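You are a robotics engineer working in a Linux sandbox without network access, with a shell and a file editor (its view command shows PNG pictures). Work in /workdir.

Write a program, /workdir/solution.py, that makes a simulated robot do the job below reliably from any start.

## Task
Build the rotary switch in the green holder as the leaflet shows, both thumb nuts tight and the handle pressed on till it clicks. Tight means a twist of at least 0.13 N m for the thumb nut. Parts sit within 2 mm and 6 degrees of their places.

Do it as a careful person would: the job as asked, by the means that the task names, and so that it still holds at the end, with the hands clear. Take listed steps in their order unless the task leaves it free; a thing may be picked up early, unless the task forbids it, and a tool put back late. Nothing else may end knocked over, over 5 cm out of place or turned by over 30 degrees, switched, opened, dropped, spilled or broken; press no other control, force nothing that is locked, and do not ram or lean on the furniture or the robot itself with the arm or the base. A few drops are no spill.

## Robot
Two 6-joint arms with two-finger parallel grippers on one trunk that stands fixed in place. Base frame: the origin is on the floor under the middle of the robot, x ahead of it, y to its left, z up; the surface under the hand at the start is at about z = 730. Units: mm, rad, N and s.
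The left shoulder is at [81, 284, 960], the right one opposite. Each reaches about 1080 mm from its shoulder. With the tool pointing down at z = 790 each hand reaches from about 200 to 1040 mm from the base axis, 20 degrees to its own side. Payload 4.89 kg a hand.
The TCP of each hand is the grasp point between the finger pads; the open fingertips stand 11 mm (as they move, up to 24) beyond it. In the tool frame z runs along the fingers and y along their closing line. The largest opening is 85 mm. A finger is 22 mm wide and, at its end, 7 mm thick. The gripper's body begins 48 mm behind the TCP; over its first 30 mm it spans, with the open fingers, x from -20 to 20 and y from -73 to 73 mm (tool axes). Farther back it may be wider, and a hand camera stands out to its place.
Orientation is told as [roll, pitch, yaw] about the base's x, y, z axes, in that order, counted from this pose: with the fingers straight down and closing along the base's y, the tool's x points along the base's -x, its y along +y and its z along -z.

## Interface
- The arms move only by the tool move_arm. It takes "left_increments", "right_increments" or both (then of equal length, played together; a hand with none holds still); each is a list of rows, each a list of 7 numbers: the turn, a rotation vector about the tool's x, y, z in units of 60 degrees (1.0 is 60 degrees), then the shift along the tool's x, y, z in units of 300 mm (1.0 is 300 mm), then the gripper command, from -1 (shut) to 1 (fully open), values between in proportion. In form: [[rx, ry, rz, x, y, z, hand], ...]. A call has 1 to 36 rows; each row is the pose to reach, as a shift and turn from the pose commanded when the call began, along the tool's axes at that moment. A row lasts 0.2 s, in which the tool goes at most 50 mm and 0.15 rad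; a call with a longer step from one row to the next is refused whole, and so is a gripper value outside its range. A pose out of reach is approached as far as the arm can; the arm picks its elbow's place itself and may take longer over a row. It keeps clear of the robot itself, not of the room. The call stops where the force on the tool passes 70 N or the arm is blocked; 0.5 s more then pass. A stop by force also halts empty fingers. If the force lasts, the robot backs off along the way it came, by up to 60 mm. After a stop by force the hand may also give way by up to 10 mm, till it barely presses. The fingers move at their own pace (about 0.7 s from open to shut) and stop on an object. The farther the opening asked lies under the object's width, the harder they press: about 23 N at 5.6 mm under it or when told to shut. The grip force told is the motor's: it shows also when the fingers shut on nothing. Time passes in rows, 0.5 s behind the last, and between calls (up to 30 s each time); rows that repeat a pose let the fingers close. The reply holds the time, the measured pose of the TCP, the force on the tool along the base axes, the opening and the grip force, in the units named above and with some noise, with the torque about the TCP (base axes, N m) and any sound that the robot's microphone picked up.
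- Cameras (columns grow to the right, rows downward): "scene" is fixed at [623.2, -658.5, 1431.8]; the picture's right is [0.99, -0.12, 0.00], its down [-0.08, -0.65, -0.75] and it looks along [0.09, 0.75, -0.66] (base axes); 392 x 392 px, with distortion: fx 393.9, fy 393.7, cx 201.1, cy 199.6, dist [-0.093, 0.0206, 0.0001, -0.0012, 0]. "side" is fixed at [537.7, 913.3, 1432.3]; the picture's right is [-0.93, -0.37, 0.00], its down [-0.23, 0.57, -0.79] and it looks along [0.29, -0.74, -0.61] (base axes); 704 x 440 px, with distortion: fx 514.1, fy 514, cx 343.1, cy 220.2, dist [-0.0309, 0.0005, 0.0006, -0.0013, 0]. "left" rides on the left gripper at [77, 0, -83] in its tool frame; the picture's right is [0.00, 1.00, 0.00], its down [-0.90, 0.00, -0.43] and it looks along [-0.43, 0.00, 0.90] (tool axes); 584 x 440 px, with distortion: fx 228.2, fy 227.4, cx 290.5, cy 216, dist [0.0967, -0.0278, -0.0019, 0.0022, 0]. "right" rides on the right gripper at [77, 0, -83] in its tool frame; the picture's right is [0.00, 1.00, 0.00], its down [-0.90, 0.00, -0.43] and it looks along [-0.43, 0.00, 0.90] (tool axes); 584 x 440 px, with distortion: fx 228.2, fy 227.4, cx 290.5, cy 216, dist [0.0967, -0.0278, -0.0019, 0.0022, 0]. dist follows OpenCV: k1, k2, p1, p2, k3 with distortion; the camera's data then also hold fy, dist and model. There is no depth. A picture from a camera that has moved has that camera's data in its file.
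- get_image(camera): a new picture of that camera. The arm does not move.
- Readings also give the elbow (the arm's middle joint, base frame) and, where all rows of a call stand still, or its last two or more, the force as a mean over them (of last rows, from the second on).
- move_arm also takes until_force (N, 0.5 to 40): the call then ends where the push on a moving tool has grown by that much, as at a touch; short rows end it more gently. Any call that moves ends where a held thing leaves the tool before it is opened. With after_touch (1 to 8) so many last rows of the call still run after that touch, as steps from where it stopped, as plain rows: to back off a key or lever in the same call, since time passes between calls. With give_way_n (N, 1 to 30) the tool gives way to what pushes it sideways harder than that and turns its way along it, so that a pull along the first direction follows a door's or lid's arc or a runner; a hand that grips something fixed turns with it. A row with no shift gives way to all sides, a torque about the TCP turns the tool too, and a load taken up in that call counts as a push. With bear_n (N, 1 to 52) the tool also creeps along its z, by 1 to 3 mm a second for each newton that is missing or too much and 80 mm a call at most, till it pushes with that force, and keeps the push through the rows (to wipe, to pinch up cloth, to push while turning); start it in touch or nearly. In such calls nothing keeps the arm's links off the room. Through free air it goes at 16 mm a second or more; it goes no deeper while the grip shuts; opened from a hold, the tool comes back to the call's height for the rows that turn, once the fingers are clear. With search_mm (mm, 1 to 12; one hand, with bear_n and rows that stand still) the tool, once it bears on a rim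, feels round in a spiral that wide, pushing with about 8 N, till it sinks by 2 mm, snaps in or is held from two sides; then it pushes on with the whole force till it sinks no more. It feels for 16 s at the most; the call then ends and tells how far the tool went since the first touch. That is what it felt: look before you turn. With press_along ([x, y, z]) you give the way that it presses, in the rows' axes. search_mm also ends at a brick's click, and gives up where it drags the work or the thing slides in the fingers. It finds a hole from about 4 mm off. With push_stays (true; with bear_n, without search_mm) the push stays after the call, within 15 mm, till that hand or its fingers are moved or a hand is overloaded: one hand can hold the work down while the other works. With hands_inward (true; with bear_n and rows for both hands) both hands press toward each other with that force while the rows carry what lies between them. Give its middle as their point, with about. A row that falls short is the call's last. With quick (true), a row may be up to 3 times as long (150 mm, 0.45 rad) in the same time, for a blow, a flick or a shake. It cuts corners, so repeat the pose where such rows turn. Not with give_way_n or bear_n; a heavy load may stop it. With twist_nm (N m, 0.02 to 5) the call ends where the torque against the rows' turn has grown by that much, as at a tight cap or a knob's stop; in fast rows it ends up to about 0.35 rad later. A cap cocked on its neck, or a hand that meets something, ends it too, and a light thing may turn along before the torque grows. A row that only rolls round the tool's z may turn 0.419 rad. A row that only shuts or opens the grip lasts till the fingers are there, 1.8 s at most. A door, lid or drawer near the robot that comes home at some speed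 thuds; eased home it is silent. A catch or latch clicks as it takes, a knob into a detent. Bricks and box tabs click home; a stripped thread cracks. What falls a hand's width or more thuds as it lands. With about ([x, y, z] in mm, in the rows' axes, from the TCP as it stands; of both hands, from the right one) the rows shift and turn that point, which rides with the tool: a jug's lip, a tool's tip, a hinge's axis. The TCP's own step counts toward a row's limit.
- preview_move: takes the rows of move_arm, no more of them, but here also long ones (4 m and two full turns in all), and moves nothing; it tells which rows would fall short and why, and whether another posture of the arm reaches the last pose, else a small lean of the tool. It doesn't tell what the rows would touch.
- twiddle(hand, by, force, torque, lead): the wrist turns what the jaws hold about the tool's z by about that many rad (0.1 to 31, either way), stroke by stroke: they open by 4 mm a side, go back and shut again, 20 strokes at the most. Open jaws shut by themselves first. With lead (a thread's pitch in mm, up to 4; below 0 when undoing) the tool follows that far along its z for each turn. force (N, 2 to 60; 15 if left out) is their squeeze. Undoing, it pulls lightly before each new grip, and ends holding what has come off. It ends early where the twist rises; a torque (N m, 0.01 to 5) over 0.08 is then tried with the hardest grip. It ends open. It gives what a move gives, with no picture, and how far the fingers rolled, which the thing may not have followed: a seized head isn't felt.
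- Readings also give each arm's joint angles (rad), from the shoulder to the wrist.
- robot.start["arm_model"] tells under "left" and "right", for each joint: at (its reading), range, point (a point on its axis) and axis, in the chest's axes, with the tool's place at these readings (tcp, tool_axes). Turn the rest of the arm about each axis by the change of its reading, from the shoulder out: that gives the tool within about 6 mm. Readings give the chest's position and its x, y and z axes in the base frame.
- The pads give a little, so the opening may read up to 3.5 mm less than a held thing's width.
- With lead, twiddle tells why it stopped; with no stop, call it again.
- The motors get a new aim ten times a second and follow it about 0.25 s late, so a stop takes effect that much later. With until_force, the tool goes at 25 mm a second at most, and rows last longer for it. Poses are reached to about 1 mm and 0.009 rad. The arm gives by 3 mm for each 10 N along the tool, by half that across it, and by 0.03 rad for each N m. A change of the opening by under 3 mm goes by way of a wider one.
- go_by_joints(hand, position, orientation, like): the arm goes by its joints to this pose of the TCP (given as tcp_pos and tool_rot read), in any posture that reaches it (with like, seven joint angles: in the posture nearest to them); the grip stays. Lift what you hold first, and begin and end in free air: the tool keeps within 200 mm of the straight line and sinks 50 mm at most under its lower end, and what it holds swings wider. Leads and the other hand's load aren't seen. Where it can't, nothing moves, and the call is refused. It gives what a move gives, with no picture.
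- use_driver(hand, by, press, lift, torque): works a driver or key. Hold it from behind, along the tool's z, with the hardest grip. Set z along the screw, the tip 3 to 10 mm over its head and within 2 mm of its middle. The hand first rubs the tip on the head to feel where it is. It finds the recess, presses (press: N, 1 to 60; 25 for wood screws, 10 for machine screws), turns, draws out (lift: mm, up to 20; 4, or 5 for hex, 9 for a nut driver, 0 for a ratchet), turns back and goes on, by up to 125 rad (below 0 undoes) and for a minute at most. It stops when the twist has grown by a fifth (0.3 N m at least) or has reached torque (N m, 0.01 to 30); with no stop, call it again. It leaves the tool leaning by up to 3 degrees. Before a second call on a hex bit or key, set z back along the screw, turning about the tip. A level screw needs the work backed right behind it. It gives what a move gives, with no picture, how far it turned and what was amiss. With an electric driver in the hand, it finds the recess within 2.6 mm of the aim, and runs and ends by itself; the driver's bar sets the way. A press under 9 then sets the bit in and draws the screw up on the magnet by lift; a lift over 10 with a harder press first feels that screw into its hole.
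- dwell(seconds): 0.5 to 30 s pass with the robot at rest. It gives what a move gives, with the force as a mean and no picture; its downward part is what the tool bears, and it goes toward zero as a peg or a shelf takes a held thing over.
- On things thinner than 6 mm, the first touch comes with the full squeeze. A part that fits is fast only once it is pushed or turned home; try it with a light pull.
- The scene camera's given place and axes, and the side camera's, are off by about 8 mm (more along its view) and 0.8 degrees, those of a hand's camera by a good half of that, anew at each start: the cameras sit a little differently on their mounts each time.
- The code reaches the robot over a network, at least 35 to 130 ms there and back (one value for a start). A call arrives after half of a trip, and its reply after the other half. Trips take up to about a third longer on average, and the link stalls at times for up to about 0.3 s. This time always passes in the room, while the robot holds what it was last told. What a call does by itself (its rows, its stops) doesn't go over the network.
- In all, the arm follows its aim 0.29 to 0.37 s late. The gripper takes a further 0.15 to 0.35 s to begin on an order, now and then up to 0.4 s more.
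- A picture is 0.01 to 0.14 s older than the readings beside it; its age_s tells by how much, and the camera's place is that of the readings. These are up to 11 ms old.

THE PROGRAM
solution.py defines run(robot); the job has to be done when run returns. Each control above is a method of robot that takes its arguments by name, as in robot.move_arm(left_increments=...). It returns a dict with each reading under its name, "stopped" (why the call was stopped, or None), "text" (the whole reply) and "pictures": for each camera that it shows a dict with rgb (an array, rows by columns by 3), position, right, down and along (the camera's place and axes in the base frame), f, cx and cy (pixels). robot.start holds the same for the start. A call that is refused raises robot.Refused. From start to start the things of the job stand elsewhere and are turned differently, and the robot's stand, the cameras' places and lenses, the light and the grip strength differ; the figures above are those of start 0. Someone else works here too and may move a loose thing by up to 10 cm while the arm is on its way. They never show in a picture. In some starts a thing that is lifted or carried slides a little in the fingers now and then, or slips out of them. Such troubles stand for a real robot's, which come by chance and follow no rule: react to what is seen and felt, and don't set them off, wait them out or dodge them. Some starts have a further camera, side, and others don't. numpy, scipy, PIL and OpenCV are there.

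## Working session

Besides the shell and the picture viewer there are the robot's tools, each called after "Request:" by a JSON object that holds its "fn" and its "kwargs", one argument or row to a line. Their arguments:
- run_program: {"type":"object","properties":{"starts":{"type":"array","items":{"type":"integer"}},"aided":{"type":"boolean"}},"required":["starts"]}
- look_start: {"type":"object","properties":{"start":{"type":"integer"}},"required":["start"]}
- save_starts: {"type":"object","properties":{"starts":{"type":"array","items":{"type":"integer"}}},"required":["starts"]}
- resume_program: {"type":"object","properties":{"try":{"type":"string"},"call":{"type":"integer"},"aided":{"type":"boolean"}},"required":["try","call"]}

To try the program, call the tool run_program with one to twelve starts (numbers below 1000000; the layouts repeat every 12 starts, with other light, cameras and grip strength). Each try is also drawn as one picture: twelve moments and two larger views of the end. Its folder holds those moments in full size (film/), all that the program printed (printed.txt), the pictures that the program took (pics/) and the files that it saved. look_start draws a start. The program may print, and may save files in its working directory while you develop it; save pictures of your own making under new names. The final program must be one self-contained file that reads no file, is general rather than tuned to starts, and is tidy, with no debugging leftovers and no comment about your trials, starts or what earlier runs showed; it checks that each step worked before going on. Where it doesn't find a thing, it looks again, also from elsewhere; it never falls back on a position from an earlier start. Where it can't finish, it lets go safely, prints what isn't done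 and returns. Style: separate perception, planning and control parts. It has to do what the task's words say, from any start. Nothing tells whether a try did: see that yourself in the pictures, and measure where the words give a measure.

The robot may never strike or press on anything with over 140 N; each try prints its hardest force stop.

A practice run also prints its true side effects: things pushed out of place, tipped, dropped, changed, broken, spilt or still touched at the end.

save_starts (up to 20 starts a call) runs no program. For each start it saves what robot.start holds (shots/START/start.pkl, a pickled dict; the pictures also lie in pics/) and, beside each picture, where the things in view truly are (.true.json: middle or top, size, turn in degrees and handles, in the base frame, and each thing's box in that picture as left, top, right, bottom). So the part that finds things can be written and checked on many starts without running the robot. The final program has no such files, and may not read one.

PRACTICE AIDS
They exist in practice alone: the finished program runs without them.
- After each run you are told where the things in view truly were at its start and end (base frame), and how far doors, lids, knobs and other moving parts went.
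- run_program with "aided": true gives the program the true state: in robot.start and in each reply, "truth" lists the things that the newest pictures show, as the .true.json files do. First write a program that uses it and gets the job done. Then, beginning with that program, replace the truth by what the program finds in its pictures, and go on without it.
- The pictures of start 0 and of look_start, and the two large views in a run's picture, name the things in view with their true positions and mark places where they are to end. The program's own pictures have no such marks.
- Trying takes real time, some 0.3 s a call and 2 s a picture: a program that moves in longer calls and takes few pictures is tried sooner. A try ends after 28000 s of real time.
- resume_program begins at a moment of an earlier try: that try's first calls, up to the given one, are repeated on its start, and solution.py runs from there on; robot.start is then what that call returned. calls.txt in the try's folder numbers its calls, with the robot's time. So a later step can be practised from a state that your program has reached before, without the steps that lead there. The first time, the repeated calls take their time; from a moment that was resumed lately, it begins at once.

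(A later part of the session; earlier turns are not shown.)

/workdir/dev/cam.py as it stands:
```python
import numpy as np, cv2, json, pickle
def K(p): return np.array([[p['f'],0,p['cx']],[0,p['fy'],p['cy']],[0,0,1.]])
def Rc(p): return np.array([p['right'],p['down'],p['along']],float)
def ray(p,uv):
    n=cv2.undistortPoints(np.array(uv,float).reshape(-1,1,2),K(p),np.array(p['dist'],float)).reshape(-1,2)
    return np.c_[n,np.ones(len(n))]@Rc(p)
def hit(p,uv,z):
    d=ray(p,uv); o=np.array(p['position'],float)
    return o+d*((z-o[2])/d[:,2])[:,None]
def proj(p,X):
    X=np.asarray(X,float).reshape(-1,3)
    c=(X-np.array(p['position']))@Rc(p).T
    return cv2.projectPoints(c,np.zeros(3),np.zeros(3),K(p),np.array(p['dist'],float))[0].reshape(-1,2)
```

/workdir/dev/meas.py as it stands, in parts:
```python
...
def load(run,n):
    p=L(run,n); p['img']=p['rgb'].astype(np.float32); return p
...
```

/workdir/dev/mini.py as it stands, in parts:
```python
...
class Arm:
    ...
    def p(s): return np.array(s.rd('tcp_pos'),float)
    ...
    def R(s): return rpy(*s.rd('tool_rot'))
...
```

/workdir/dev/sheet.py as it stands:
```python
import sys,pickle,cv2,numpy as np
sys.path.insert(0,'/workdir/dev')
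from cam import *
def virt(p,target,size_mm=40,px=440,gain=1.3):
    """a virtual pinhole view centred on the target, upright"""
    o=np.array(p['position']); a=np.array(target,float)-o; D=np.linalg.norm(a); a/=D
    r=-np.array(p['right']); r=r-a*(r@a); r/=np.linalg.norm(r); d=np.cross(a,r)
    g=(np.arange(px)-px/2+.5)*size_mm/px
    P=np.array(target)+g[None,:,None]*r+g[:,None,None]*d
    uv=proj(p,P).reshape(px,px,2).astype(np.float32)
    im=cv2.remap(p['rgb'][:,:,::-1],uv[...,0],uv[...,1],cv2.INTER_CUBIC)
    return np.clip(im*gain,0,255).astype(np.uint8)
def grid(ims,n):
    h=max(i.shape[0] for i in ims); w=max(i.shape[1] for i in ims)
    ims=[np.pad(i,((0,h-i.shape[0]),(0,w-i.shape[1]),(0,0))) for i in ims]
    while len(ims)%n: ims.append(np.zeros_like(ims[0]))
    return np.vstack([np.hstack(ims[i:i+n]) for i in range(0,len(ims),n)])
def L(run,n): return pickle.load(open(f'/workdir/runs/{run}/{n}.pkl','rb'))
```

```bash
cd /workdir; cat dev/meas.py; cat dev/m2.py; cat dev/e4.py | head -80; cat shots/0/pics/*scene.true.json | head -c 3500
```

```text
"""offline: measure part sizes and mount errors from the close-ups"""
import sys,glob,pickle; sys.path.insert(0,'/workdir/dev')
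import numpy as np, cv2
from scipy.spatial.transform import Rotation as Rot
from sheet import L,grid
np.set_printoptions(suppress=True,precision=2,linewidth=200)
class Prism:
    def __init__(s,w,h,r,z0,z1,at=(0,0),hollow=False,top=1,bottom=.3,walls=.5,n=None):
        s.__dict__.update(locals())
    def outline(s,n):
        t=(np.arange(n)+.5)/n
        if s.r is None:
            a=t*2*np.pi; p=np.c_[np.cos(a)*s.w/2,np.sin(a)*s.h/2]; nn=np.c_[np.cos(a)/s.w,np.sin(a)/s.h]
            return p+s.at,nn/np.linalg.norm(nn,axis=1)[:,None]
        P=[];N=[]
        k=n//4; kc=3 if s.r>1.5 else 0; m=0 if kc else 0.8
        for q in range(4):
            a,b=(s.w/2,s.h/2) if q%2==0 else (s.h/2,s.w/2)
            u=np.linspace(-1,1,k)*(b-s.r-m)
            p=np.c_[np.full(k,a),u]; nn=np.tile([1.,0],(k,1))
            an=(np.arange(kc)+.5)/max(kc,1)*np.pi/2; c=np.c_[np.cos(an),np.sin(an)]
            p=np.r_[p,[a-s.r,b-s.r]+c*s.r]; nn=np.r_[nn,c]
            R=Rot.from_euler('z',q*np.pi/2).as_matrix()[:2,:2]
            P.append(p@R.T);N.append(nn@R.T)
        return np.concatenate(P)+s.at,np.concatenate(N)
    def inside(s,X):
        x=np.abs(X[...,0]-s.at[0]);y=np.abs(X[...,1]-s.at[1])
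        if s.r is None: i=(x/s.w)**2+(y/s.h)**2<.25
        else: i=np.hypot(np.maximum(x-s.w/2+s.r,0),np.maximum(y-s.h/2+s.r,0))<=s.r+1e-6
        return i&(X[...,2]>s.z0-1e-3*s.hollow)&(X[...,2]<s.z1+1e-3*s.hollow)
def solid(M,X):
    o=np.zeros(X.shape[:-1],bool)
    for p in M:
        i=p.inside(X); o=o&~i if p.hollow else o|i
    return o
def edges(M,eye):
    P=[];T=[];W=[]
    for p in M:
        xy,n=p.outline(p.n or 48); t=np.c_[-n[:,1],n[:,0],0*n[:,0]]
        for z,w in ((p.z1,p.top),(p.z0,p.bottom)):
            if w: P.append(np.c_[xy,np.full(len(xy),z)]);T.append(t);W.append(np.full(len(xy),w))
        if p.walls and not p.hollow:
            xy,n=p.outline(400); d=xy-eye[:2]; c=np.array(p.at)-eye[:2]
            a=np.arctan2(c[0]*d[:,1]-c[1]*d[:,0],d@c)
            for k in (a.argmin(),a.argmax()):
                z=p.z0+(p.z1-p.z0)*np.linspace(.15,.85,8)
                P.append(np.c_[np.tile(xy[k],(8,1)),z]);T.append(np.tile([0,0,1.],(8,1)));W.append(np.full(8,p.walls*(not p.inside(np.array([*eye[:2],(p.z0+p.z1)/2])))))
    return np.concatenate(P),np.concatenate(T),np.concatenate(W)
STEPS=np.r_[np.arange(1.2,12,.8),np.arange(12,110,1.5)]
def visible(M,P,eye):
    d=eye-P; d/=np.linalg.norm(d,axis=1)[:,None]
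    side=np.cross(d,[0,0,1.])
    return solid(M,P[:,None]+d[:,None]*STEPS[None,:,None]).sum(1)<1
def campose(p,E):
    R=np.array([p['right'],p['down'],p['along']],float).T
    R=Rot.from_matrix(R).as_matrix()
    return np.array(p['position'])+R@E[:3],R@Rot.from_rotvec(E[3:6]/1000).as_matrix()
def project(p,o,R,X):
    c=(X-o)@R; x=c[:,0]/c[:,2];y=c[:,1]/c[:,2]; k1,k2,p1,p2,k3=p['dist']; r=x*x+y*y; g=1+k1*r+k2*r*r
    uv=np.c_[p['f']*(x*g+2*p1*x*y+p2*(r+2*x*x))+p['cx'],p['fy']*(y*g+p1*(r+2*y*y)+2*p2*x*y)+p['cy']]
    uv[(r>2.9)|(c[:,2]<0)]=-1000
    return uv
def search(img,uv,nrm,rng):
    s=np.arange(-rng-1,rng+1.01,.5); tan=np.c_[-nrm[:,1],nrm[:,0]]
    prof=0
    for t in (-1,0,1):
        q=(uv[:,None]+t*tan[:,None]+s[None,:,None]*nrm[:,None]).astype(np.float32)
        prof=prof+cv2.remap(img,q[...,0],q[...,1],cv2.INTER_CUBIC)/3
    g=np.linalg.norm(prof[:,2:]-prof[:,:-2],axis=2); s=s[1:-1]
    pk=(g[:,1:-1]>=g[:,2:])&(g[:,1:-1]>g[:,:-2])
    k=(g[:,1:-1]*pk*np.exp(-.5*(s[1:-1]/(rng*.7))**2)).argmax(1)+1; i=np.arange(len(g))
    a,b,c=g[i,k-1],g[i,k],g[i,k+1]
    off=s[k]+.25*(a-c)/np.minimum(a-2*b+c,-1e-6)
    return off,b*pk[i,k-1]
def geom(p,E,pose,M):
    o,R=campose(p,E); Ro=Rot.from_euler('z',pose[3],degrees=True).as_matrix(); eye=(o-pose[:3])@Ro
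    P,T,W=edges(M,eye)
    return o,R,Ro,eye,P,T,W
def fit(views,unpack,x,sig,ranges=(8,5,3,2,2,1.5,1.5),verbose=True):
    """views: list of (pic,key); unpack(x,key,pic)->(E,pose,model)"""
    x0=x.copy()
    for rng in ranges:
        obs=[]
        for p,key in views:
            E,pose,M=unpack(x,key,p); o,R,Ro,eye,P,T,W=geom(p,E,pose,M)
            uv=project(p,o,R,P@Ro.T+pose[:3]); t=project(p,o,R,(P+T*.1)@Ro.T+pose[:3])-uv
            ok=visible(M,P,eye)&(W>0)&(uv>4).all(1)&(uv[:,0]<580)&(uv[:,1]<436)&(np.linalg.norm(t,axis=1)>.02)
            if 'mask' in p: ok&=p['mask'][np.clip(uv[:,1].astype(int),0,439),np.clip(uv[:,0].astype(int),0,583)]
            t=t[ok];t/=np.linalg.norm(t,axis=1)[:,None]; n=np.c_[-t[:,1],t[:,0]]
            off,g=search(p['img'],uv[ok],n,rng)
            obs.append((ok,uv[ok]+off[:,None]*n,n,W[ok]*np.clip(g/12,0,1)))
        def res(x):
            r=[]
            for (p,key),(ok,m,n,w) in zip(views,obs):
                E,pose,M=unpack(x,key,p); o,R,Ro,eye,P,T,W=geom(p,E,pose,M)
                r.append(((project(p,o,R,P[ok]@Ro.T+pose[:3])-m)*n).sum(1))
            return np.concatenate(r)
        w0=np.concatenate([o[3] for o in obs]); r=res(x)
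        J=np.stack([(res(x+np.eye(len(x))[i]*.01)-r)/.01 for i in range(len(x))],1); dx=0*x
        for it in range(6):
            w=w0/(1+((r+J@dx)/(rng*.2))**2)/.3**2
            H=J.T@(J*w[:,None])+np.diag(1/sig**2)
            dx=-np.linalg.solve(H,J.T@(w*r)+(x-x0)/sig**2)
        x=x+dx
    r=res(x)
    if verbose:
        k=0
        print('median |r| per view',np.array([np.median(np.abs(a[w>.5])) if (w>.5).any() else -1 for a,w in zip(np.split(r,np.cumsum([len(o[3]) for o in obs])[:-1]),[o[3] for o in obs])]))
    return x,np.sqrt(np.diag(np.linalg.inv(H)))
def overlay(p,E,pose,M,px=400,gain=1.4):
    o,R,Ro,eye,P,T,W=geom(p,E,pose,M); uv=project(p,o,R,P@Ro.T+pose[:3])[visible(M,P,eye)&(W>0)]
    uv=uv[uv[:,0]>-500]
    c=(uv.min(0)+uv.max(0))/2; s=px/((uv.max(0)-uv.min(0)).max()*1.25); A=np.array([[s,0,px/2-s*c[0]],[0,s,px/2-s*c[1]]])
    im=np.clip(cv2.warpAffine(p['rgb'][:,:,::-1],A,(px,px),flags=cv2.INTER_CUBIC)*gain,0,255).astype(np.uint8)
    for q in uv@A[:,:2].T+A[:,2]: cv2.circle(im,(int(q[0]*16),int(q[1]*16)),16,(0,255,0),-1,cv2.LINE_AA,4)
    return im[::-1,::-1]
def load(run,n):
    p=L(run,n); p['img']=p['rgb'].astype(np.float32); return p
MODELS=dict(
 deck=([76,56,4,15,6.2,30,17,10,18.5,25.5,24,4,14,11,4.5],lambda d:[Prism(d[0],d[1],d[2],0,d[3],n=80)]+[Prism(d[4],d[4],None,0,d[3],(s*d[5],0),True,bottom=0,n=16) for s in (-1,1)]+[Prism(d[6],d[7],.01,d[3]-d[14],d[3],(0,s*d[8]),True,bottom=0,n=32) for s in (-1,1)]+[Prism(d[9],d[10],d[11],d[3]-d[14],d[3],hollow=True,bottom=0),Prism(d[12],d[13],2,0,d[3]-d[14],hollow=True,bottom=0,n=32)]),
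 holder=([120,96,5,16,77,57,8],lambda d:[Prism(d[0],d[1],d[2],0,d[3],n=100,bottom=.1),Prism(d[4],d[5],.01,d[3]-d[6],d[3],hollow=True,bottom=.3,n=80)]),
 mark=([40,52,4,8,20,17],lambda d:[Prism(d[0],d[1],d[2],0,d[3]),Prism(d[4],d[5],.01,0,d[3],hollow=True,bottom=0)]),
 front=([76,56,4,11,6.2,30,19,16,17,14,11],lambda d:[Prism(d[0],d[1],d[2],0,d[3],n=80)]+[Prism(d[4],d[4],None,0,d[3],(s*d[5],0),True,bottom=0,n=16) for s in (-1,1)]+[Prism(d[6],d[7],.01,d[3],d[8],bottom=.2),Prism(d[9],d[10],2,0,d[8],hollow=True,bottom=0,n=32)]),
 rear=([76,56,4,18,5,30,81,10.8,7.8],lambda d:[Prism(d[0],d[1],d[2],0,d[3],n=80)]+[Prism(d[4],d[4],None,d[3],d[6],(s*d[5],0),top=.1,bottom=0,walls=1,n=12) for s in (-1,1)]+[Prism(d[7],d[8],.01,8,d[3],hollow=True,bottom=0,n=24)]),
 rcam=([24,17,11,10.8,7.8],lambda d:[Prism(d[0],d[1],None,0,d[2]),Prism(d[3],d[4],.01,0,d[2],hollow=True,bottom=0,n=32)]),
 bridge=([16,9,1,11,14,5],lambda d:[Prism(d[0],d[1],d[2],0,d[3]),Prism(d[4],d[5],.01,d[3]-.01,d[3],bottom=0,walls=0,n=32)]),
 nut=([18,12,5],lambda d:[Prism(d[0],d[0],None,0,d[1]),Prism(d[2],d[2],None,0,d[1],hollow=True,bottom=0,n=16)]),
 handle=([36,12,4,26,10,24],lambda d:[Prism(d[0],d[1],d[2],d[4],d[3]),Prism(d[5],d[5],None,0,d[4],top=.5)]),
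 stand=([44,44,4,20,10,7,92],lambda d:[Prism(d[0],d[1],d[2],0,d[3]),Prism(d[4],d[5],.5,d[3],d[6],bottom=0,walls=1)]),
)
MODELS['ycam']=([19,22,11,10.8,7.8],MODELS['rcam'][1]);MODELS['bcam']=([22,20,11,10.8,7.8],MODELS['rcam'][1])
def joint(run,objs,E,ranges,free_dims=True,esig=1,zsig=1e-3):
    x=list(E);sig=[5*esig]*3+[10*esig]*3; idx={}; views=[]
    for n,(pose,ks,*pre) in objs.items():
        d=MODELS[n][0]; idx[n]=len(x); x+=list(pose)+list(d); sig+=[10,10,zsig,10]+[2 if free_dims else 1e-3]*len(d)
        views+=[(load(run,f'{pre[0] if pre else n}_{k}'),n) for k in ks]
    def unpack(x,n,p):
        i=idx[n]; return x[:6],x[i:i+4],MODELS[n][1](x[i+4:i+4+len(MODELS[n][0])])
    x,s=fit(views,unpack,np.array(x,float),np.array(sig,float),ranges)
    print('E',x[:6],'+-',s[:6])
    for n,i in idx.items():
        k=len(MODELS[n][0]); print(n,x[i:i+4],x[i+4:i+4+k]); objs[n]=(x[i:i+4],)+tuple(objs[n][1:])
        if free_dims: MODELS[n]=(list(x[i+4:i+4+k]),MODELS[n][1])
    return x[:6],[overlay(p,*unpack(x,n,p)) for p,n in views]
from meas import *
r='005_start2'
MODELS['stand']=([44,50,5,22,10,7,92],MODELS['stand'][1])
MODELS['stand']=([50,44,5,22,10,7,92],MODELS['stand'][1])
MODELS['bridge']=([16,9,1,10.5,14,5],MODELS['bridge'][1])
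MODELS['nut']=([18,11,5],MODELS['nut'][1])
MODELS['handle']=([38,13,4,28,12,23],MODELS['handle'][1])
objs=dict(ycam=([584,-353.6,729.7,126.4],[0,1,2,3]),bcam=([538.4,-189.7,729.7,43],[0,1,2,3]))
E,ims=joint(r,objs,np.array([-7.3,-1.3,-1.8,0,8,0]),(3,2,1.5),False)
objs=dict(bridge=([384.8,-250.7,729.7,59],[0,1,2,3]),nut=([662,-334.7,729.7,0],[0,1,2,3]),handle=([775,-162,729.7,66],[0,1,2,3,4,5]),stand=([756.2,-79.4,729.7,90],[0,1,2],'spindle'))
E,ims=joint(r,objs,E,(8,6,5,3,3,2,2,1.5,1.5),esig=1e-3)
cv2.imwrite('/workdir/tmp/a.png',grid([cv2.resize(i,(300,300)) for i in ims],6))
def run(robot):
    L,A=arms(robot)
    log=[]
    C=[A.p,A.R]
    def cmd(p,R,tag,n=1,hold=0,**kw):
        d=C[1].T@(np.array(p,float)-C[0]); w=Rot.from_matrix(C[1].T@R).as_rotvec()
        n=max(n,int(np.ceil(max(np.linalg.norm(d)/45,np.linalg.norm(w)/0.14))))
        rows=[list(w*k/n/(np.pi/3))+list(d*k/n/300)+[A.g] for k in range(1,n+1)]
        o=A.call(rows+[rows[-1]]*hold,**kw); C[0]=np.array(p,float); C[1]=R
        log.append((tag,C[0].copy(),R,A.p,np.array(A.rd('tool_rot')),np.array(A.rd('joint angles')),o['time']))
    T=np.array([650,-50,900.]); R=rpy(0,0,0)
    L.go([500,450,1050])
    cmd(T,R,'start',hold=3)
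    for ax in range(3):
        for k in list(range(1,21))+list(range(19,-1,-1)):
            cmd(T+np.eye(3)[ax]*0.25*k,R,'xyz'[ax])
    for ax in range(3):
        for k in list(range(1,11))+list(range(9,-1,-1)):
            cmd(T,rpy(*(np.eye(3)[ax]*0.002*k)),'rpw'[ax])
    rng=np.random.default_rng(0)
    for k in range(12):
        cmd(T+rng.normal(0,10,3),R,'away',hold=2)
        cmd(T,R,'back',hold=2)
    for k in range(8):
        cmd(T+[0,0,10],R,'up',hold=2)
        cmd(T,R,'down',n=5,hold=2)
    for k in range(8):
        cmd(T+[0.25*k,0,0],R,'give',hold=2,give_way_n=10)
    for k in range(8):
        cmd(T+[0,0.25*k,0],R,'until',hold=2,until_force=10)
    pickle.dump((log,robot.start['arm_model']),open('log.pkl','wb'))
{"time_s": 0.0, "things": [{"name": "rear plate", "centre": [935.0, 50.0, 771.0], "size": [76.0, 56.0, 81.0], "yaw": 5.0, "tilt": 0, "foot_top_z": [730.0, 811.0], "box": [263, 193, 298, 227]}, {"name": "flat spindle", "centre": [955.0, -30.0, 778.0], "size": [10.0, 7.0, 88.0], "yaw": -90.0, "tilt": 0, "foot_top_z": [734.0, 822.0], "box": [296, 211, 305, 235]}, {"name": "contact deck", "centre": [708.0, 185.0, 737.0], "size": [76.0, 56.0, 15.0], "yaw": 130.0, "tilt": 0, "foot_top_z": [730.0, 745.0], "box": [173, 179, 205, 203]}, {"name": "red cam", "centre": [969.0, 144.0, 735.0], "size": [24.0, 17.0, 11.0], "yaw": 146.0, "tilt": 0, "foot_top_z": [730.0, 741.0], "box": [278, 189, 287, 196]}, {"name": "contact bridge", "centre": [766.0, 355.0, 735.0], "size": [16.0, 9.0, 11.0], "yaw": 19.0, "tilt": 0, "foot_top_z": [730.0, 741.0], "box": [199, 153, 204, 159]}, {"name": "contact bridge", "centre": [891.0, -202.0, 735.0], "size": [16.0, 9.0, 11.0], "yaw": -154.0, "tilt": 0, "foot_top_z": [730.0, 741.0], "box": [289, 293, 297, 302]}, {"name": "contact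 deck", "centre": [830.0, 462.0, 737.0], "size": [76.0, 56.0, 15.0], "yaw": 13.0, "tilt": 0, "foot_top_z": [730.0, 745.0], "box": [203, 129, 229, 145]}, {"name": "yellow cam", "centre": [689.0, 9.0, 735.0], "size": [19.0, 22.0, 11.0], "yaw": -154.0, "tilt": 0, "foot_top_z": [730.0, 741.0], "box": [185, 232, 193, 242]}, {"name": "contact bridge", "centre": [699.0, -164.0, 735.0], "size": [16.0, 9.0, 11.0], "yaw": -95.0, "tilt": 0, "foot_top_z": [730.0, 741.0], "box": [200, 289, 205, 298]}, {"name": "contact bridge", "centre": [985.0, -131.0, 735.0], "size": [16.0, 9.0, 11.0], "yaw": 76.0, "tilt": 0, "foot_top_z": [730.0, 741.0], "box": [319, 263, 325, 271]}, {"name": "contact deck", "centre": [882.0, 282.0, 737.0], "size": [76.0, 56.0, 15.0], "yaw": -133.0, "tilt": 0, "foot_top_z": [730.0, 745.0], "box": [228, 156, 256, 177]}, {"name": "blue cam", "centre": [833.0, -7.0, 735.0], "size": [22.0, 20.0, 11.0], "yaw": -33.0, "tilt": 0, "foot_top_z": [730.0, 741.0], "box": [242, 231, 251, 240]}, {"name": "contact bridge", "centre": [754.0, -15.0, 735.0], "size": [16.0, 9.0, 11.0], "yaw": 95.0, "tilt": 0, "foot_top_z": [730.0, 741.0], "box": [214, 237, 219, 245]}, {"name": "contact bridge", "centre": [641.0, -97.0, 735.0], "size": [16.0, 9.0, 11.0], "yaw": 67.0, "tilt": 0, "foot_top_z": [730.0, 741.0], "box": [170, 267, 176, 276]}, {"name": "front plate", "centre": [976.0, 531.0, 738.0], "size": [76.0, 56.0, 17.0], "yaw": -42.0, "tilt": 0, "foot_top_z": [730.0, 747.0], "box": [240, 117, 265, 132]}, {"name": "marking plate", "centre": [582.0, 276.0, 734.0], "size": [40.0, 52.0, 8.0], "yaw": -152.0, "tilt": 0, "foot_top_z": [730.0, 738.0], "box": [134, 169, 153, 183]}]}
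```

View /workdir/start0/pics/000_side.png

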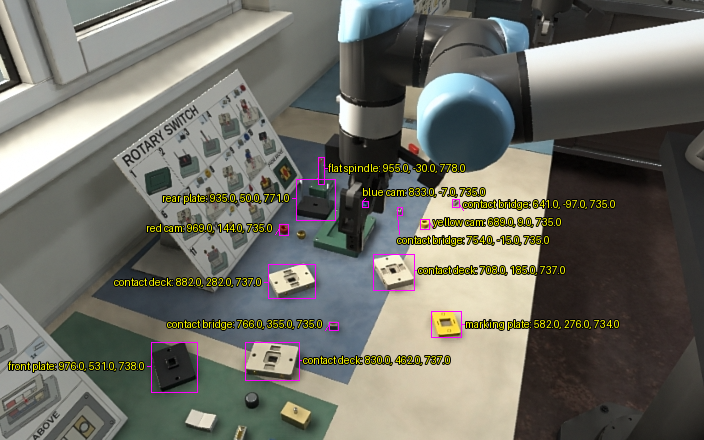

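```bash
cd /workdir/dev; ls ../runs/005_start2/*.pkl | xargs -n1 basename | tr '\n' ' '; cat > /tmp/v.py <<'E'
import sys; sys.path.insert(0,'/workdir/dev')
from sheet import *
r='005_start2'
ims=[L(r,n)['rgb'][:,:,::-1] for n in ['holder_0','deck_0','nut_0','handle_0']]
cv2.imwrite('/workdir/tmp/a.png',grid(ims,2))
E
python /tmp/v.py; cat ../start0/pics/000_left.json; python - <<'E'
import pickle
s=pickle.load(open('/workdir/shots/2/start.pkl','rb'))
print(s.keys()); print(s['arm_model']); print(s['text'])
E
```

```text
bcam_0.pkl bcam_1.pkl bcam_2.pkl bcam_3.pkl bridge_0.pkl bridge_1.pkl bridge_2.pkl bridge_3.pkl deck_0.pkl deck_1.pkl deck_2.pkl deck_3.pkl deck_4.pkl deck_5.pkl front_0.pkl front_1.pkl front_2.pkl front_3.pkl front_4.pkl front_5.pkl grip_0.pkl grip_1.pkl grip_2.pkl grip_3.pkl grip_4.pkl grip_5.pkl handle_0.pkl handle_1.pkl handle_2.pkl handle_3.pkl handle_4.pkl handle_5.pkl holder_0.pkl holder_1.pkl holder_2.pkl holder_3.pkl holder_4.pkl mark_0.pkl mark_1.pkl mark_2.pkl mark_3.pkl nut_0.pkl nut_1.pkl nut_2.pkl nut_3.pkl rcam_0.pkl rcam_1.pkl rcam_2.pkl rcam_3.pkl rear_0.pkl rear_1.pkl rear_2.pkl rear_3.pkl rear_4.pkl spindle_0.pkl spindle_1.pkl spindle_2.pkl spindle_3.pkl spindle_4.pkl ycam_0.pkl ycam_1.pkl ycam_2.pkl ycam_3.pkl {"position": [626.4, 385.5, 1087.9], "right": [0.001, 1.0, 0.0004], "down": [0.9028, -0.0011, 0.43], "along": [0.43, -0.0001, -0.9028], "f": 228.2, "cx": 290.5, "cy": 216.0, "fy": 227.4, "dist": [0.0967, -0.0278, -0.0019, 0.0022, 0], "model": "radial", "age_s": 0.024}dict_keys(['stopped', 'text', 'time', 'left_tcp_pos', 'left_tool_rot', 'left_wrist_force', 'left_torque', 'left_finger_gap', 'left_finger_force', 'left_joint angles', 'left_elbow', 'right_tcp_pos', 'right_tool_rot', 'right_wrist_force', 'right_torque', 'right_finger_gap',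 'right_finger_force', 'right_joint angles', 'right_elbow', 'chest position', 'chest axes', 'pictures', 'arm_model'])
{'left': {'at': [0.34994, 0.21869, 0.0, 1.59715, 1.81567, 1.57045, 0.34976], 'range': [[-2.96706, 2.96706], [-1.65806, 1.95477], [0.0, 0.0], [0.03491, 2.86234], [-1.15192, 4.76475], [-2.96706, 2.96706], [-3.05433, 3.05433]], 'point': [[60.0, 420.0, 0.0], [12.7, 290.4, 0.0], [12.7, 290.4, 0.0], [144.2, 381.8, 414.9], [501.4, 251.4, 319.8], [457.9, 132.1, 319.8], [551.8, 97.8, 219.8]], 'axis': [[0.0, 0.0, -1.0], [0.3429, 0.9394, 0.0], [0.0, 0.0, 0.0], [0.3429, 0.9394, 0.0], [-0.3429, -0.9394, 0.0], [0.9394, -0.3429, -0.0001], [0.0002, 0.0003, 1.0]], 'slides': [False, False, False, False, False, False, False], 'tcp': [551.8, 97.8, 77.7], 'tool_axes': [[-1.0, 0.0002, 0.0002], [0.0002, 1.0, -0.0003], [-0.0002, -0.0003, -1.0]]}, 'right': {'at': [-0.04154, 0.12566, 0.0, 1.81392, 1.93958, 1.57097, -0.04119], 'range': [[-2.96706, 2.96706], [-1.65806, 1.95477], [0.0, 0.0], [0.03491, 2.86234], [-1.15192, 4.76475], [-2.96706, 2.96706], [-3.05433, 3.05433]], 'point': [[60.0, -420.0, 0.0], [65.7, -282.1, 0.0], [65.7, -282.1, 0.0], [113.5, -415.2, 421.6], [478.9, -430.4, 280.3], [484.1, -303.5, 280.3], [584.0, -307.6, 180.3]], 'axis': [[0.0, 0.0, 1.0], [0.0415, 0.9991, 0.0], [0.0, 0.0, 0.0], [0.0415, 0.9991, 0.0], [-0.0415, -0.9991, 0.0], [-0.9991, 0.0415, 0.0], [0.0, -0.0001, -1.0]], 'slides': [False, False, False, False, False, False, False], 'tcp': [584.0, -307.7, 38.3], 'tool_axes': [[-1.0, 0.0002, 0.0], [0.0002, 1.0, -0.0001], [0.0, -0.0001, -1.0]]}}
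time: 0.0
left_tcp_pos: [551.6, 97.6, 1037.6]
left_tool_rot: [0.0, 0.0, 0.0]
left_wrist_force: [1.1, -0.8, -0.3]
left_torque: [0.01, 0.04, 0.0]
left_finger_gap: 85.0
left_finger_force: 0.0
left_joint angles: [0.351, 0.218, 0.0, 1.597, 1.815, 1.571, 0.349]
left_elbow: [143.9, 382.2, 1375.7]
right_tcp_pos: [584.2, -307.6, 998.3]
right_tool_rot: [0.0, 0.0, 0.0]
right_wrist_force: [-0.9, 0.5, -0.4]
right_torque: [0.01, -0.02, -0.01]
right_finger_gap: 84.9
right_finger_force: 0.0
right_joint angles: [-0.042, 0.126, 0.0, 1.813, 1.939, 1.571, -0.042]
right_elbow: [115.6, -412.6, 1382.4]
chest position: [0.0, -0.0, 960.0]
chest axes: [[1.0, -0.0002, 0.0], [0.0002, 1.0, 0.0], [0.0, 0.0, 1.0]]
```

View /workdir/tmp/a.png

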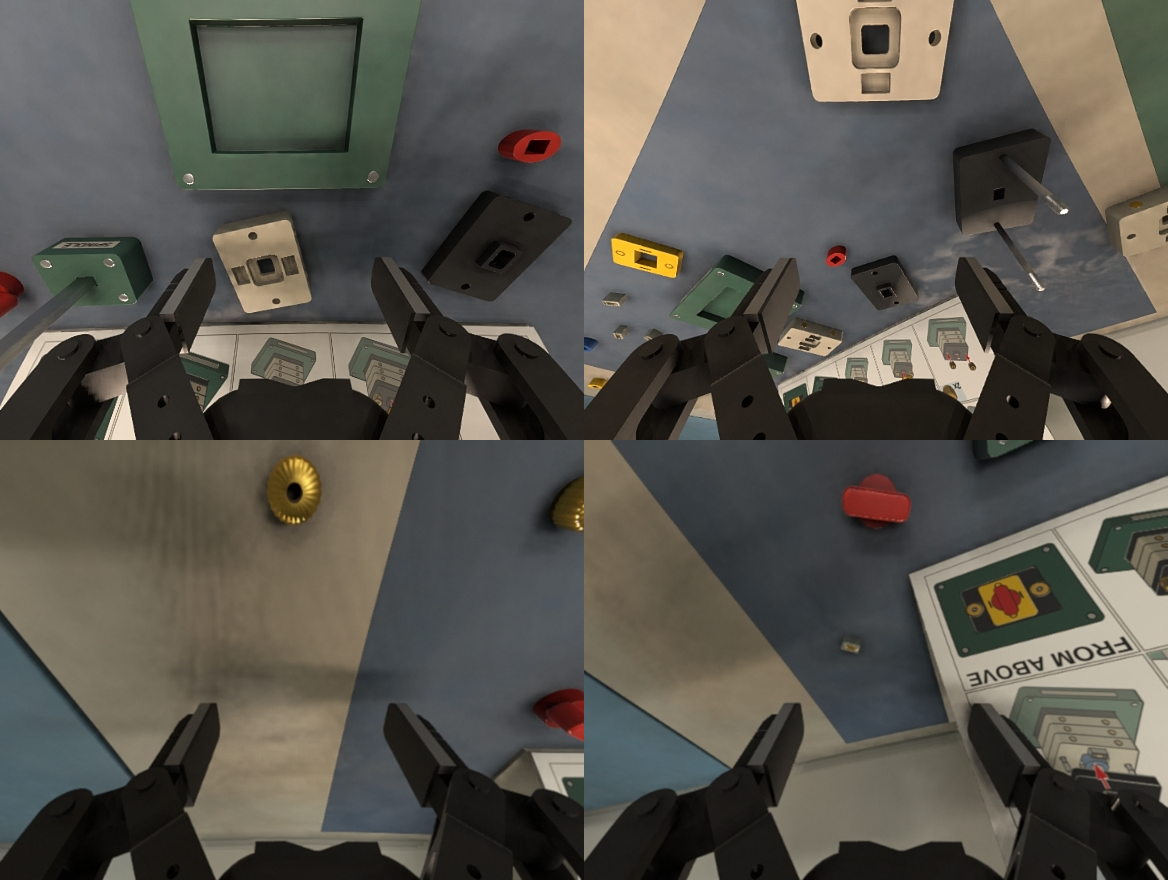

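```bash
mkdir -p /workdir/src && cd /workdir/src
cat > a_head.py <<'E'
"""Builds the rotary switch in the green holder, step by step as the leaflet shows.

Sections: geometry, the kit (shapes and steps), perception, planning, control, the job.
Lengths are in mm, angles in rad, forces in N; poses are in the base frame unless named otherwise.
"""
from dataclasses import dataclass, field
from functools import lru_cache
from itertools import product

import cv2
import numpy as np
from scipy.spatial.transform import Rotation

E
cat > b_geometry.py <<'E'

# ======================================================================================
# Geometry
# ======================================================================================

UP = np.array([0.0, 0.0, 1.0])
FINGERS_DOWN = np.diag([-1.0, 1.0, -1.0])
QUARTER = np.pi / 2


def turn(vector):
    """Rotation matrix of a rotation vector."""
    return cv2.Rodrigues(np.asarray(vector, float))[0]


def turn_vector(matrix):
    return Rotation.from_matrix(matrix).as_rotvec()


def about_z(angle):
    c, s = np.cos(angle), np.sin(angle)
    return np.array([[c, -s, 0.0], [s, c, 0.0], [0.0, 0.0, 1.0]])


def wrap(angle, period=2 * np.pi):
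    return (angle + period / 2) % period - period / 2


def norm(vectors):
    return np.linalg.norm(vectors, axis=-1)


def unit(vectors):
    return vectors / np.maximum(norm(vectors), 1e-9)[..., None]


class Pose:
    """A rigid placement: position p and axes R (as columns)."""

    def __init__(self, p=(0, 0, 0), R=None):
        self.p = np.array(p, float)
        self.R = np.eye(3) if R is None else R

    @staticmethod
    def upright(x, y, z, yaw=0.0):
        return Pose((x, y, z), about_z(yaw))

    def __matmul__(self, other):
        return Pose(self.p + self.R @ other.p, self.R @ other.R)

    def inverse(self):
        return Pose(-self.R.T @ self.p, self.R.T)

    def apply(self, points):
        return np.asarray(points) @ self.R.T + self.p

    def local(self, points):
        return (np.asarray(points) - self.p) @ self.R

    def shifted(self, by):
        return Pose(self.p + by, self.R)

    def raised(self, by):
        return self.shifted(UP * by)

    def at_height(self, z):
        return self.raised(z - self.p[2])

    @property
    def yaw(self):
        return np.arctan2(self.R[1, 0], self.R[0, 0])


def tool_axes(yaw, lean=(0.0, 0.0)):
    """Axes of a tool turned by yaw whose fingers then swing from straight down toward lean (x, y)."""
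    return turn((lean[1], -lean[0], 0.0)) @ about_z(yaw) @ FINGERS_DOWN


def yaw_and_lean(axes):
    """The inverse of tool_axes."""
    lean = unit(axes[:2, 2]) * np.arccos(np.clip(-axes[2, 2], -1, 1))
    flat = turn((-lean[1], lean[0], 0.0)) @ axes @ FINGERS_DOWN
    return np.arctan2(flat[1, 0], flat[0, 0]), lean


class Kinematics:
    """Reach and wrist range of one arm, from the arm model that the robot reports."""

    MAX_STRETCH = 0.995
    MIN_STRETCH = 0.3

    def __init__(self, model, chest):
        points = np.array(model['point'], float)
        hinge = np.array(model['axis'][1], float)
        tcp, along = np.array(model['tcp'], float), np.array(model['tool_axes'][2], float)

        def span(a, b):
            return norm(np.cross(b - a, hinge))

        self.shoulder = points[0] + chest
        self.length = span(points[1], points[3]) + span(points[3], points[4])
        self.hand = abs((tcp - points[5]) @ along)
        wrist = tcp - self.hand * along
        self.offset = (wrist - points[0]) @ hinge
        self.knuckle = span(points[4], wrist)
        self.roll_limit = model['range'][6][1] - 0.1

    def _posture(self, pose):
        wrist = pose.p - self.hand * pose.R[:, 2] - self.shoulder
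        distance = max(norm(wrist[:2]), abs(self.offset) + 1)
        heading = np.arctan2(wrist[1], wrist[0]) - np.arcsin(self.offset / distance)
        hinge = np.array([-np.sin(heading), np.cos(heading), 0.0])
        outward = unit(np.cross(pose.R[:, 2], hinge))
        stretch = norm(wrist - self.offset * hinge - self.knuckle * outward) / self.length
        roll = np.arctan2(pose.R[:, 1] @ -outward, pose.R[:, 1] @ np.cross(outward, pose.R[:, 2]))
        return heading, stretch, roll

    def heading(self, pose):
        return self._posture(pose)[0]

    def stretch(self, pose):
        return self._posture(pose)[1]

    def roll(self, pose):
        return self._posture(pose)[2]

    def reaches(self, *poses):
        return all(self.MIN_STRETCH < stretch < self.MAX_STRETCH and abs(roll) < self.roll_limit
                   for _, stretch, roll in map(self._posture, poses))

    def unwound_yaw(self, pose):
        """The tool's yaw, counted so that going evenly between two of them keeps the wrist in range."""
        near = self.heading(pose) + self.roll(pose)
        return near + wrap(yaw_and_lean(pose.R)[0] - near)

E
cat > /workdir/dev/lib.py <<'E'
import glob,os,sys,pickle,numpy as np
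np.set_printoptions(suppress=True,precision=2,linewidth=200)
def source(): return ''.join(open(f).read() for f in sorted(glob.glob('/workdir/src/*.py')))
_s=source(); open('/tmp/_all.py','w').write(_s)
exec(compile(_s,'/tmp/_all.py','exec'))
E
cd /workdir/dev; cat > /tmp/t.py <<'E'
import sys; sys.path.insert(0,'/workdir/dev')
from lib import *
import glob
for i in (0,2,5):
    s=pickle.load(open(f'/workdir/shots/{i}/start.pkl','rb'))
    for side in ('left','right'):
        k=Kinematics(s['arm_model'][side],np.array(s['chest position']))
        P=Pose(s[side+'_tcp_pos'],tool_axes(0))
        print(side,{a:np.round(b,1) for a,b in k.__dict__.items()},np.array(k._posture(P)),s[side+'_joint angles'], np.cos(s[side+'_joint angles'][3]/2))
print(k._posture(Pose(P.p,tool_axes(1.0,(.3,.1)))), yaw_and_lean(tool_axes(1.0,(.3,.1))), tool_axes(0,(.3,0))[:,2])
for i in range(12):
    s=pickle.load(open(f'/workdir/shots/{i}/start.pkl','rb')); print(s['chest position'],s['left_tcp_pos'],s['right_tcp_pos'],s['left_tool_rot'],list(s['pictures']))
E
python /tmp/t.py
```

```text
left {'shoulder': array([ 60. , 419.9, 959.9]), 'length': np.float64(817.1), 'hand': np.float64(242.0), 'offset': np.float64(-134.0), 'knuckle': np.float64(100.0), 'roll_limit': np.float64(3.0)} [ 0.16  0.74 -0.16] [-0.155, 0.37, 0.0, 1.484, 1.854, 1.571, -0.155] 0.7371185068687568
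right {'shoulder': array([  60. , -420.1,  959.9]), 'length': np.float64(817.0), 'hand': np.float64(242.1), 'offset': np.float64(134.0), 'knuckle': np.float64(100.1), 'roll_limit': np.float64(3.0)} [ 0.24  0.67 -0.24] [0.237, 0.086, 0.0, 1.676, 1.761, 1.571, 0.237] 0.6689507761631859
left {'shoulder': array([ 60., 420., 960.]), 'length': np.float64(817.0), 'hand': np.float64(242.1), 'offset': np.float64(-134.0), 'knuckle': np.float64(100.0), 'roll_limit': np.float64(3.0)} [-0.35  0.7   0.35] [0.351, 0.218, 0.0, 1.597, 1.815, 1.571, 0.349] 0.6977819592851009
right {'shoulder': array([  60., -420.,  960.]), 'length': np.float64(817.0), 'hand': np.float64(242.0), 'offset': np.float64(134.0), 'knuckle': np.float64(99.9), 'roll_limit': np.float64(3.0)} [-0.04  0.62  0.04] [-0.042, 0.126, 0.0, 1.813, 1.939, 1.571, -0.042] 0.6165052477471896
left {'shoulder': array([ 60.2, 419.9, 960. ]), 'length': np.float64(816.9), 'hand': np.float64(242.0), 'offset': np.float64(-134.0), 'knuckle': np.float64(100.0), 'roll_limit': np.float64(3.0)} [-0.37  0.69  0.37] [0.374, 0.258, 0.0, 1.611, 1.871, 1.571, 0.374] 0.6927507330764594
right {'shoulder': array([  60.2, -420.1,  960. ]), 'length': np.float64(817.0), 'hand': np.float64(242.0), 'offset': np.float64(134.0), 'knuckle': np.float64(100.0), 'roll_limit': np.float64(3.0)} [-0.3   0.62  0.3 ] [-0.298, 0.106, 0.0, 1.819, 1.923, 1.571, -0.298] 0.6141404246239914
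(np.float64(-0.3974824087407429), np.float64(0.5205150533503796), np.float64(1.3723715573376236)) (np.float64(1.0), array([0.3, 0.1])) [ 0.3   0.   -0.96]
[0.0, -0.1, 959.9] [703.4, 385.2, 1005.1] [534.9, -167.2, 1068.0] [0.0, 0.0, 0.0] ['scene', 'right', 'left', 'side']
[-0.1, -0.1, 960.1] [702.5, 386.2, 1038.6] [595.0, -251.8, 1005.4] [0.0, 0.0, 0.0] ['scene', 'right', 'left', 'side']
[0.0, -0.0, 960.0] [551.6, 97.6, 1037.6] [584.2, -307.6, 998.3] [0.0, 0.0, 0.0] ['scene', 'right', 'left', 'side']
[0.0, 0.1, 960.1] [615.7, 242.3, 1092.7] [532.9, -174.3, 992.1] [0.0, 0.0, 0.0] ['scene', 'right', 'left', 'side']
[0.2, 0.1, 959.9] [662.9, 287.4, 991.0] [607.1, -307.8, 1010.5] [0.0, 0.0, 0.0] ['scene', 'right', 'left', 'side']
[0.2, -0.1, 960.0] [554.5, 82.7, 1012.9] [589.5, -443.2, 1004.9] [0.0, 0.0, 0.0] ['scene', 'right', 'left', 'side']
[-0.0, 0.0, 960.0] [537.0, 160.2, 1054.3] [606.1, -228.4, 990.1] [0.0, 0.0, 0.0] ['scene', 'right', 'left', 'side']
[-0.1, -0.1, 959.9] [567.0, 190.9, 1089.5] [555.3, -377.3, 1056.7] [0.0, 0.0, 0.0] ['scene', 'right', 'left', 'side']
[0.0, -0.3, 959.9] [623.2, 198.2, 1076.6] [560.7, -202.2, 1006.1] [0.0, 0.0, 0.0] ['scene', 'right', 'left', 'side']
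[-0.1, 0.1, 959.9] [638.3, 352.3, 1063.3] [692.7, -291.7, 1012.2] [0.0, 0.0, 0.0] ['scene', 'right', 'left', 'side']
[-0.1, -0.1, 960.1] [555.2, 75.5, 1047.0] [533.4, -438.1, 1053.9] [0.0, 0.0, 0.0] ['scene', 'right', 'left', 'side']
[0.1, -0.0, 959.9] [589.2, 106.0, 1083.2] [680.3, -400.3, 1067.4] [0.0, 0.0, 0.0] ['scene', 'right', 'left', 'side']
```

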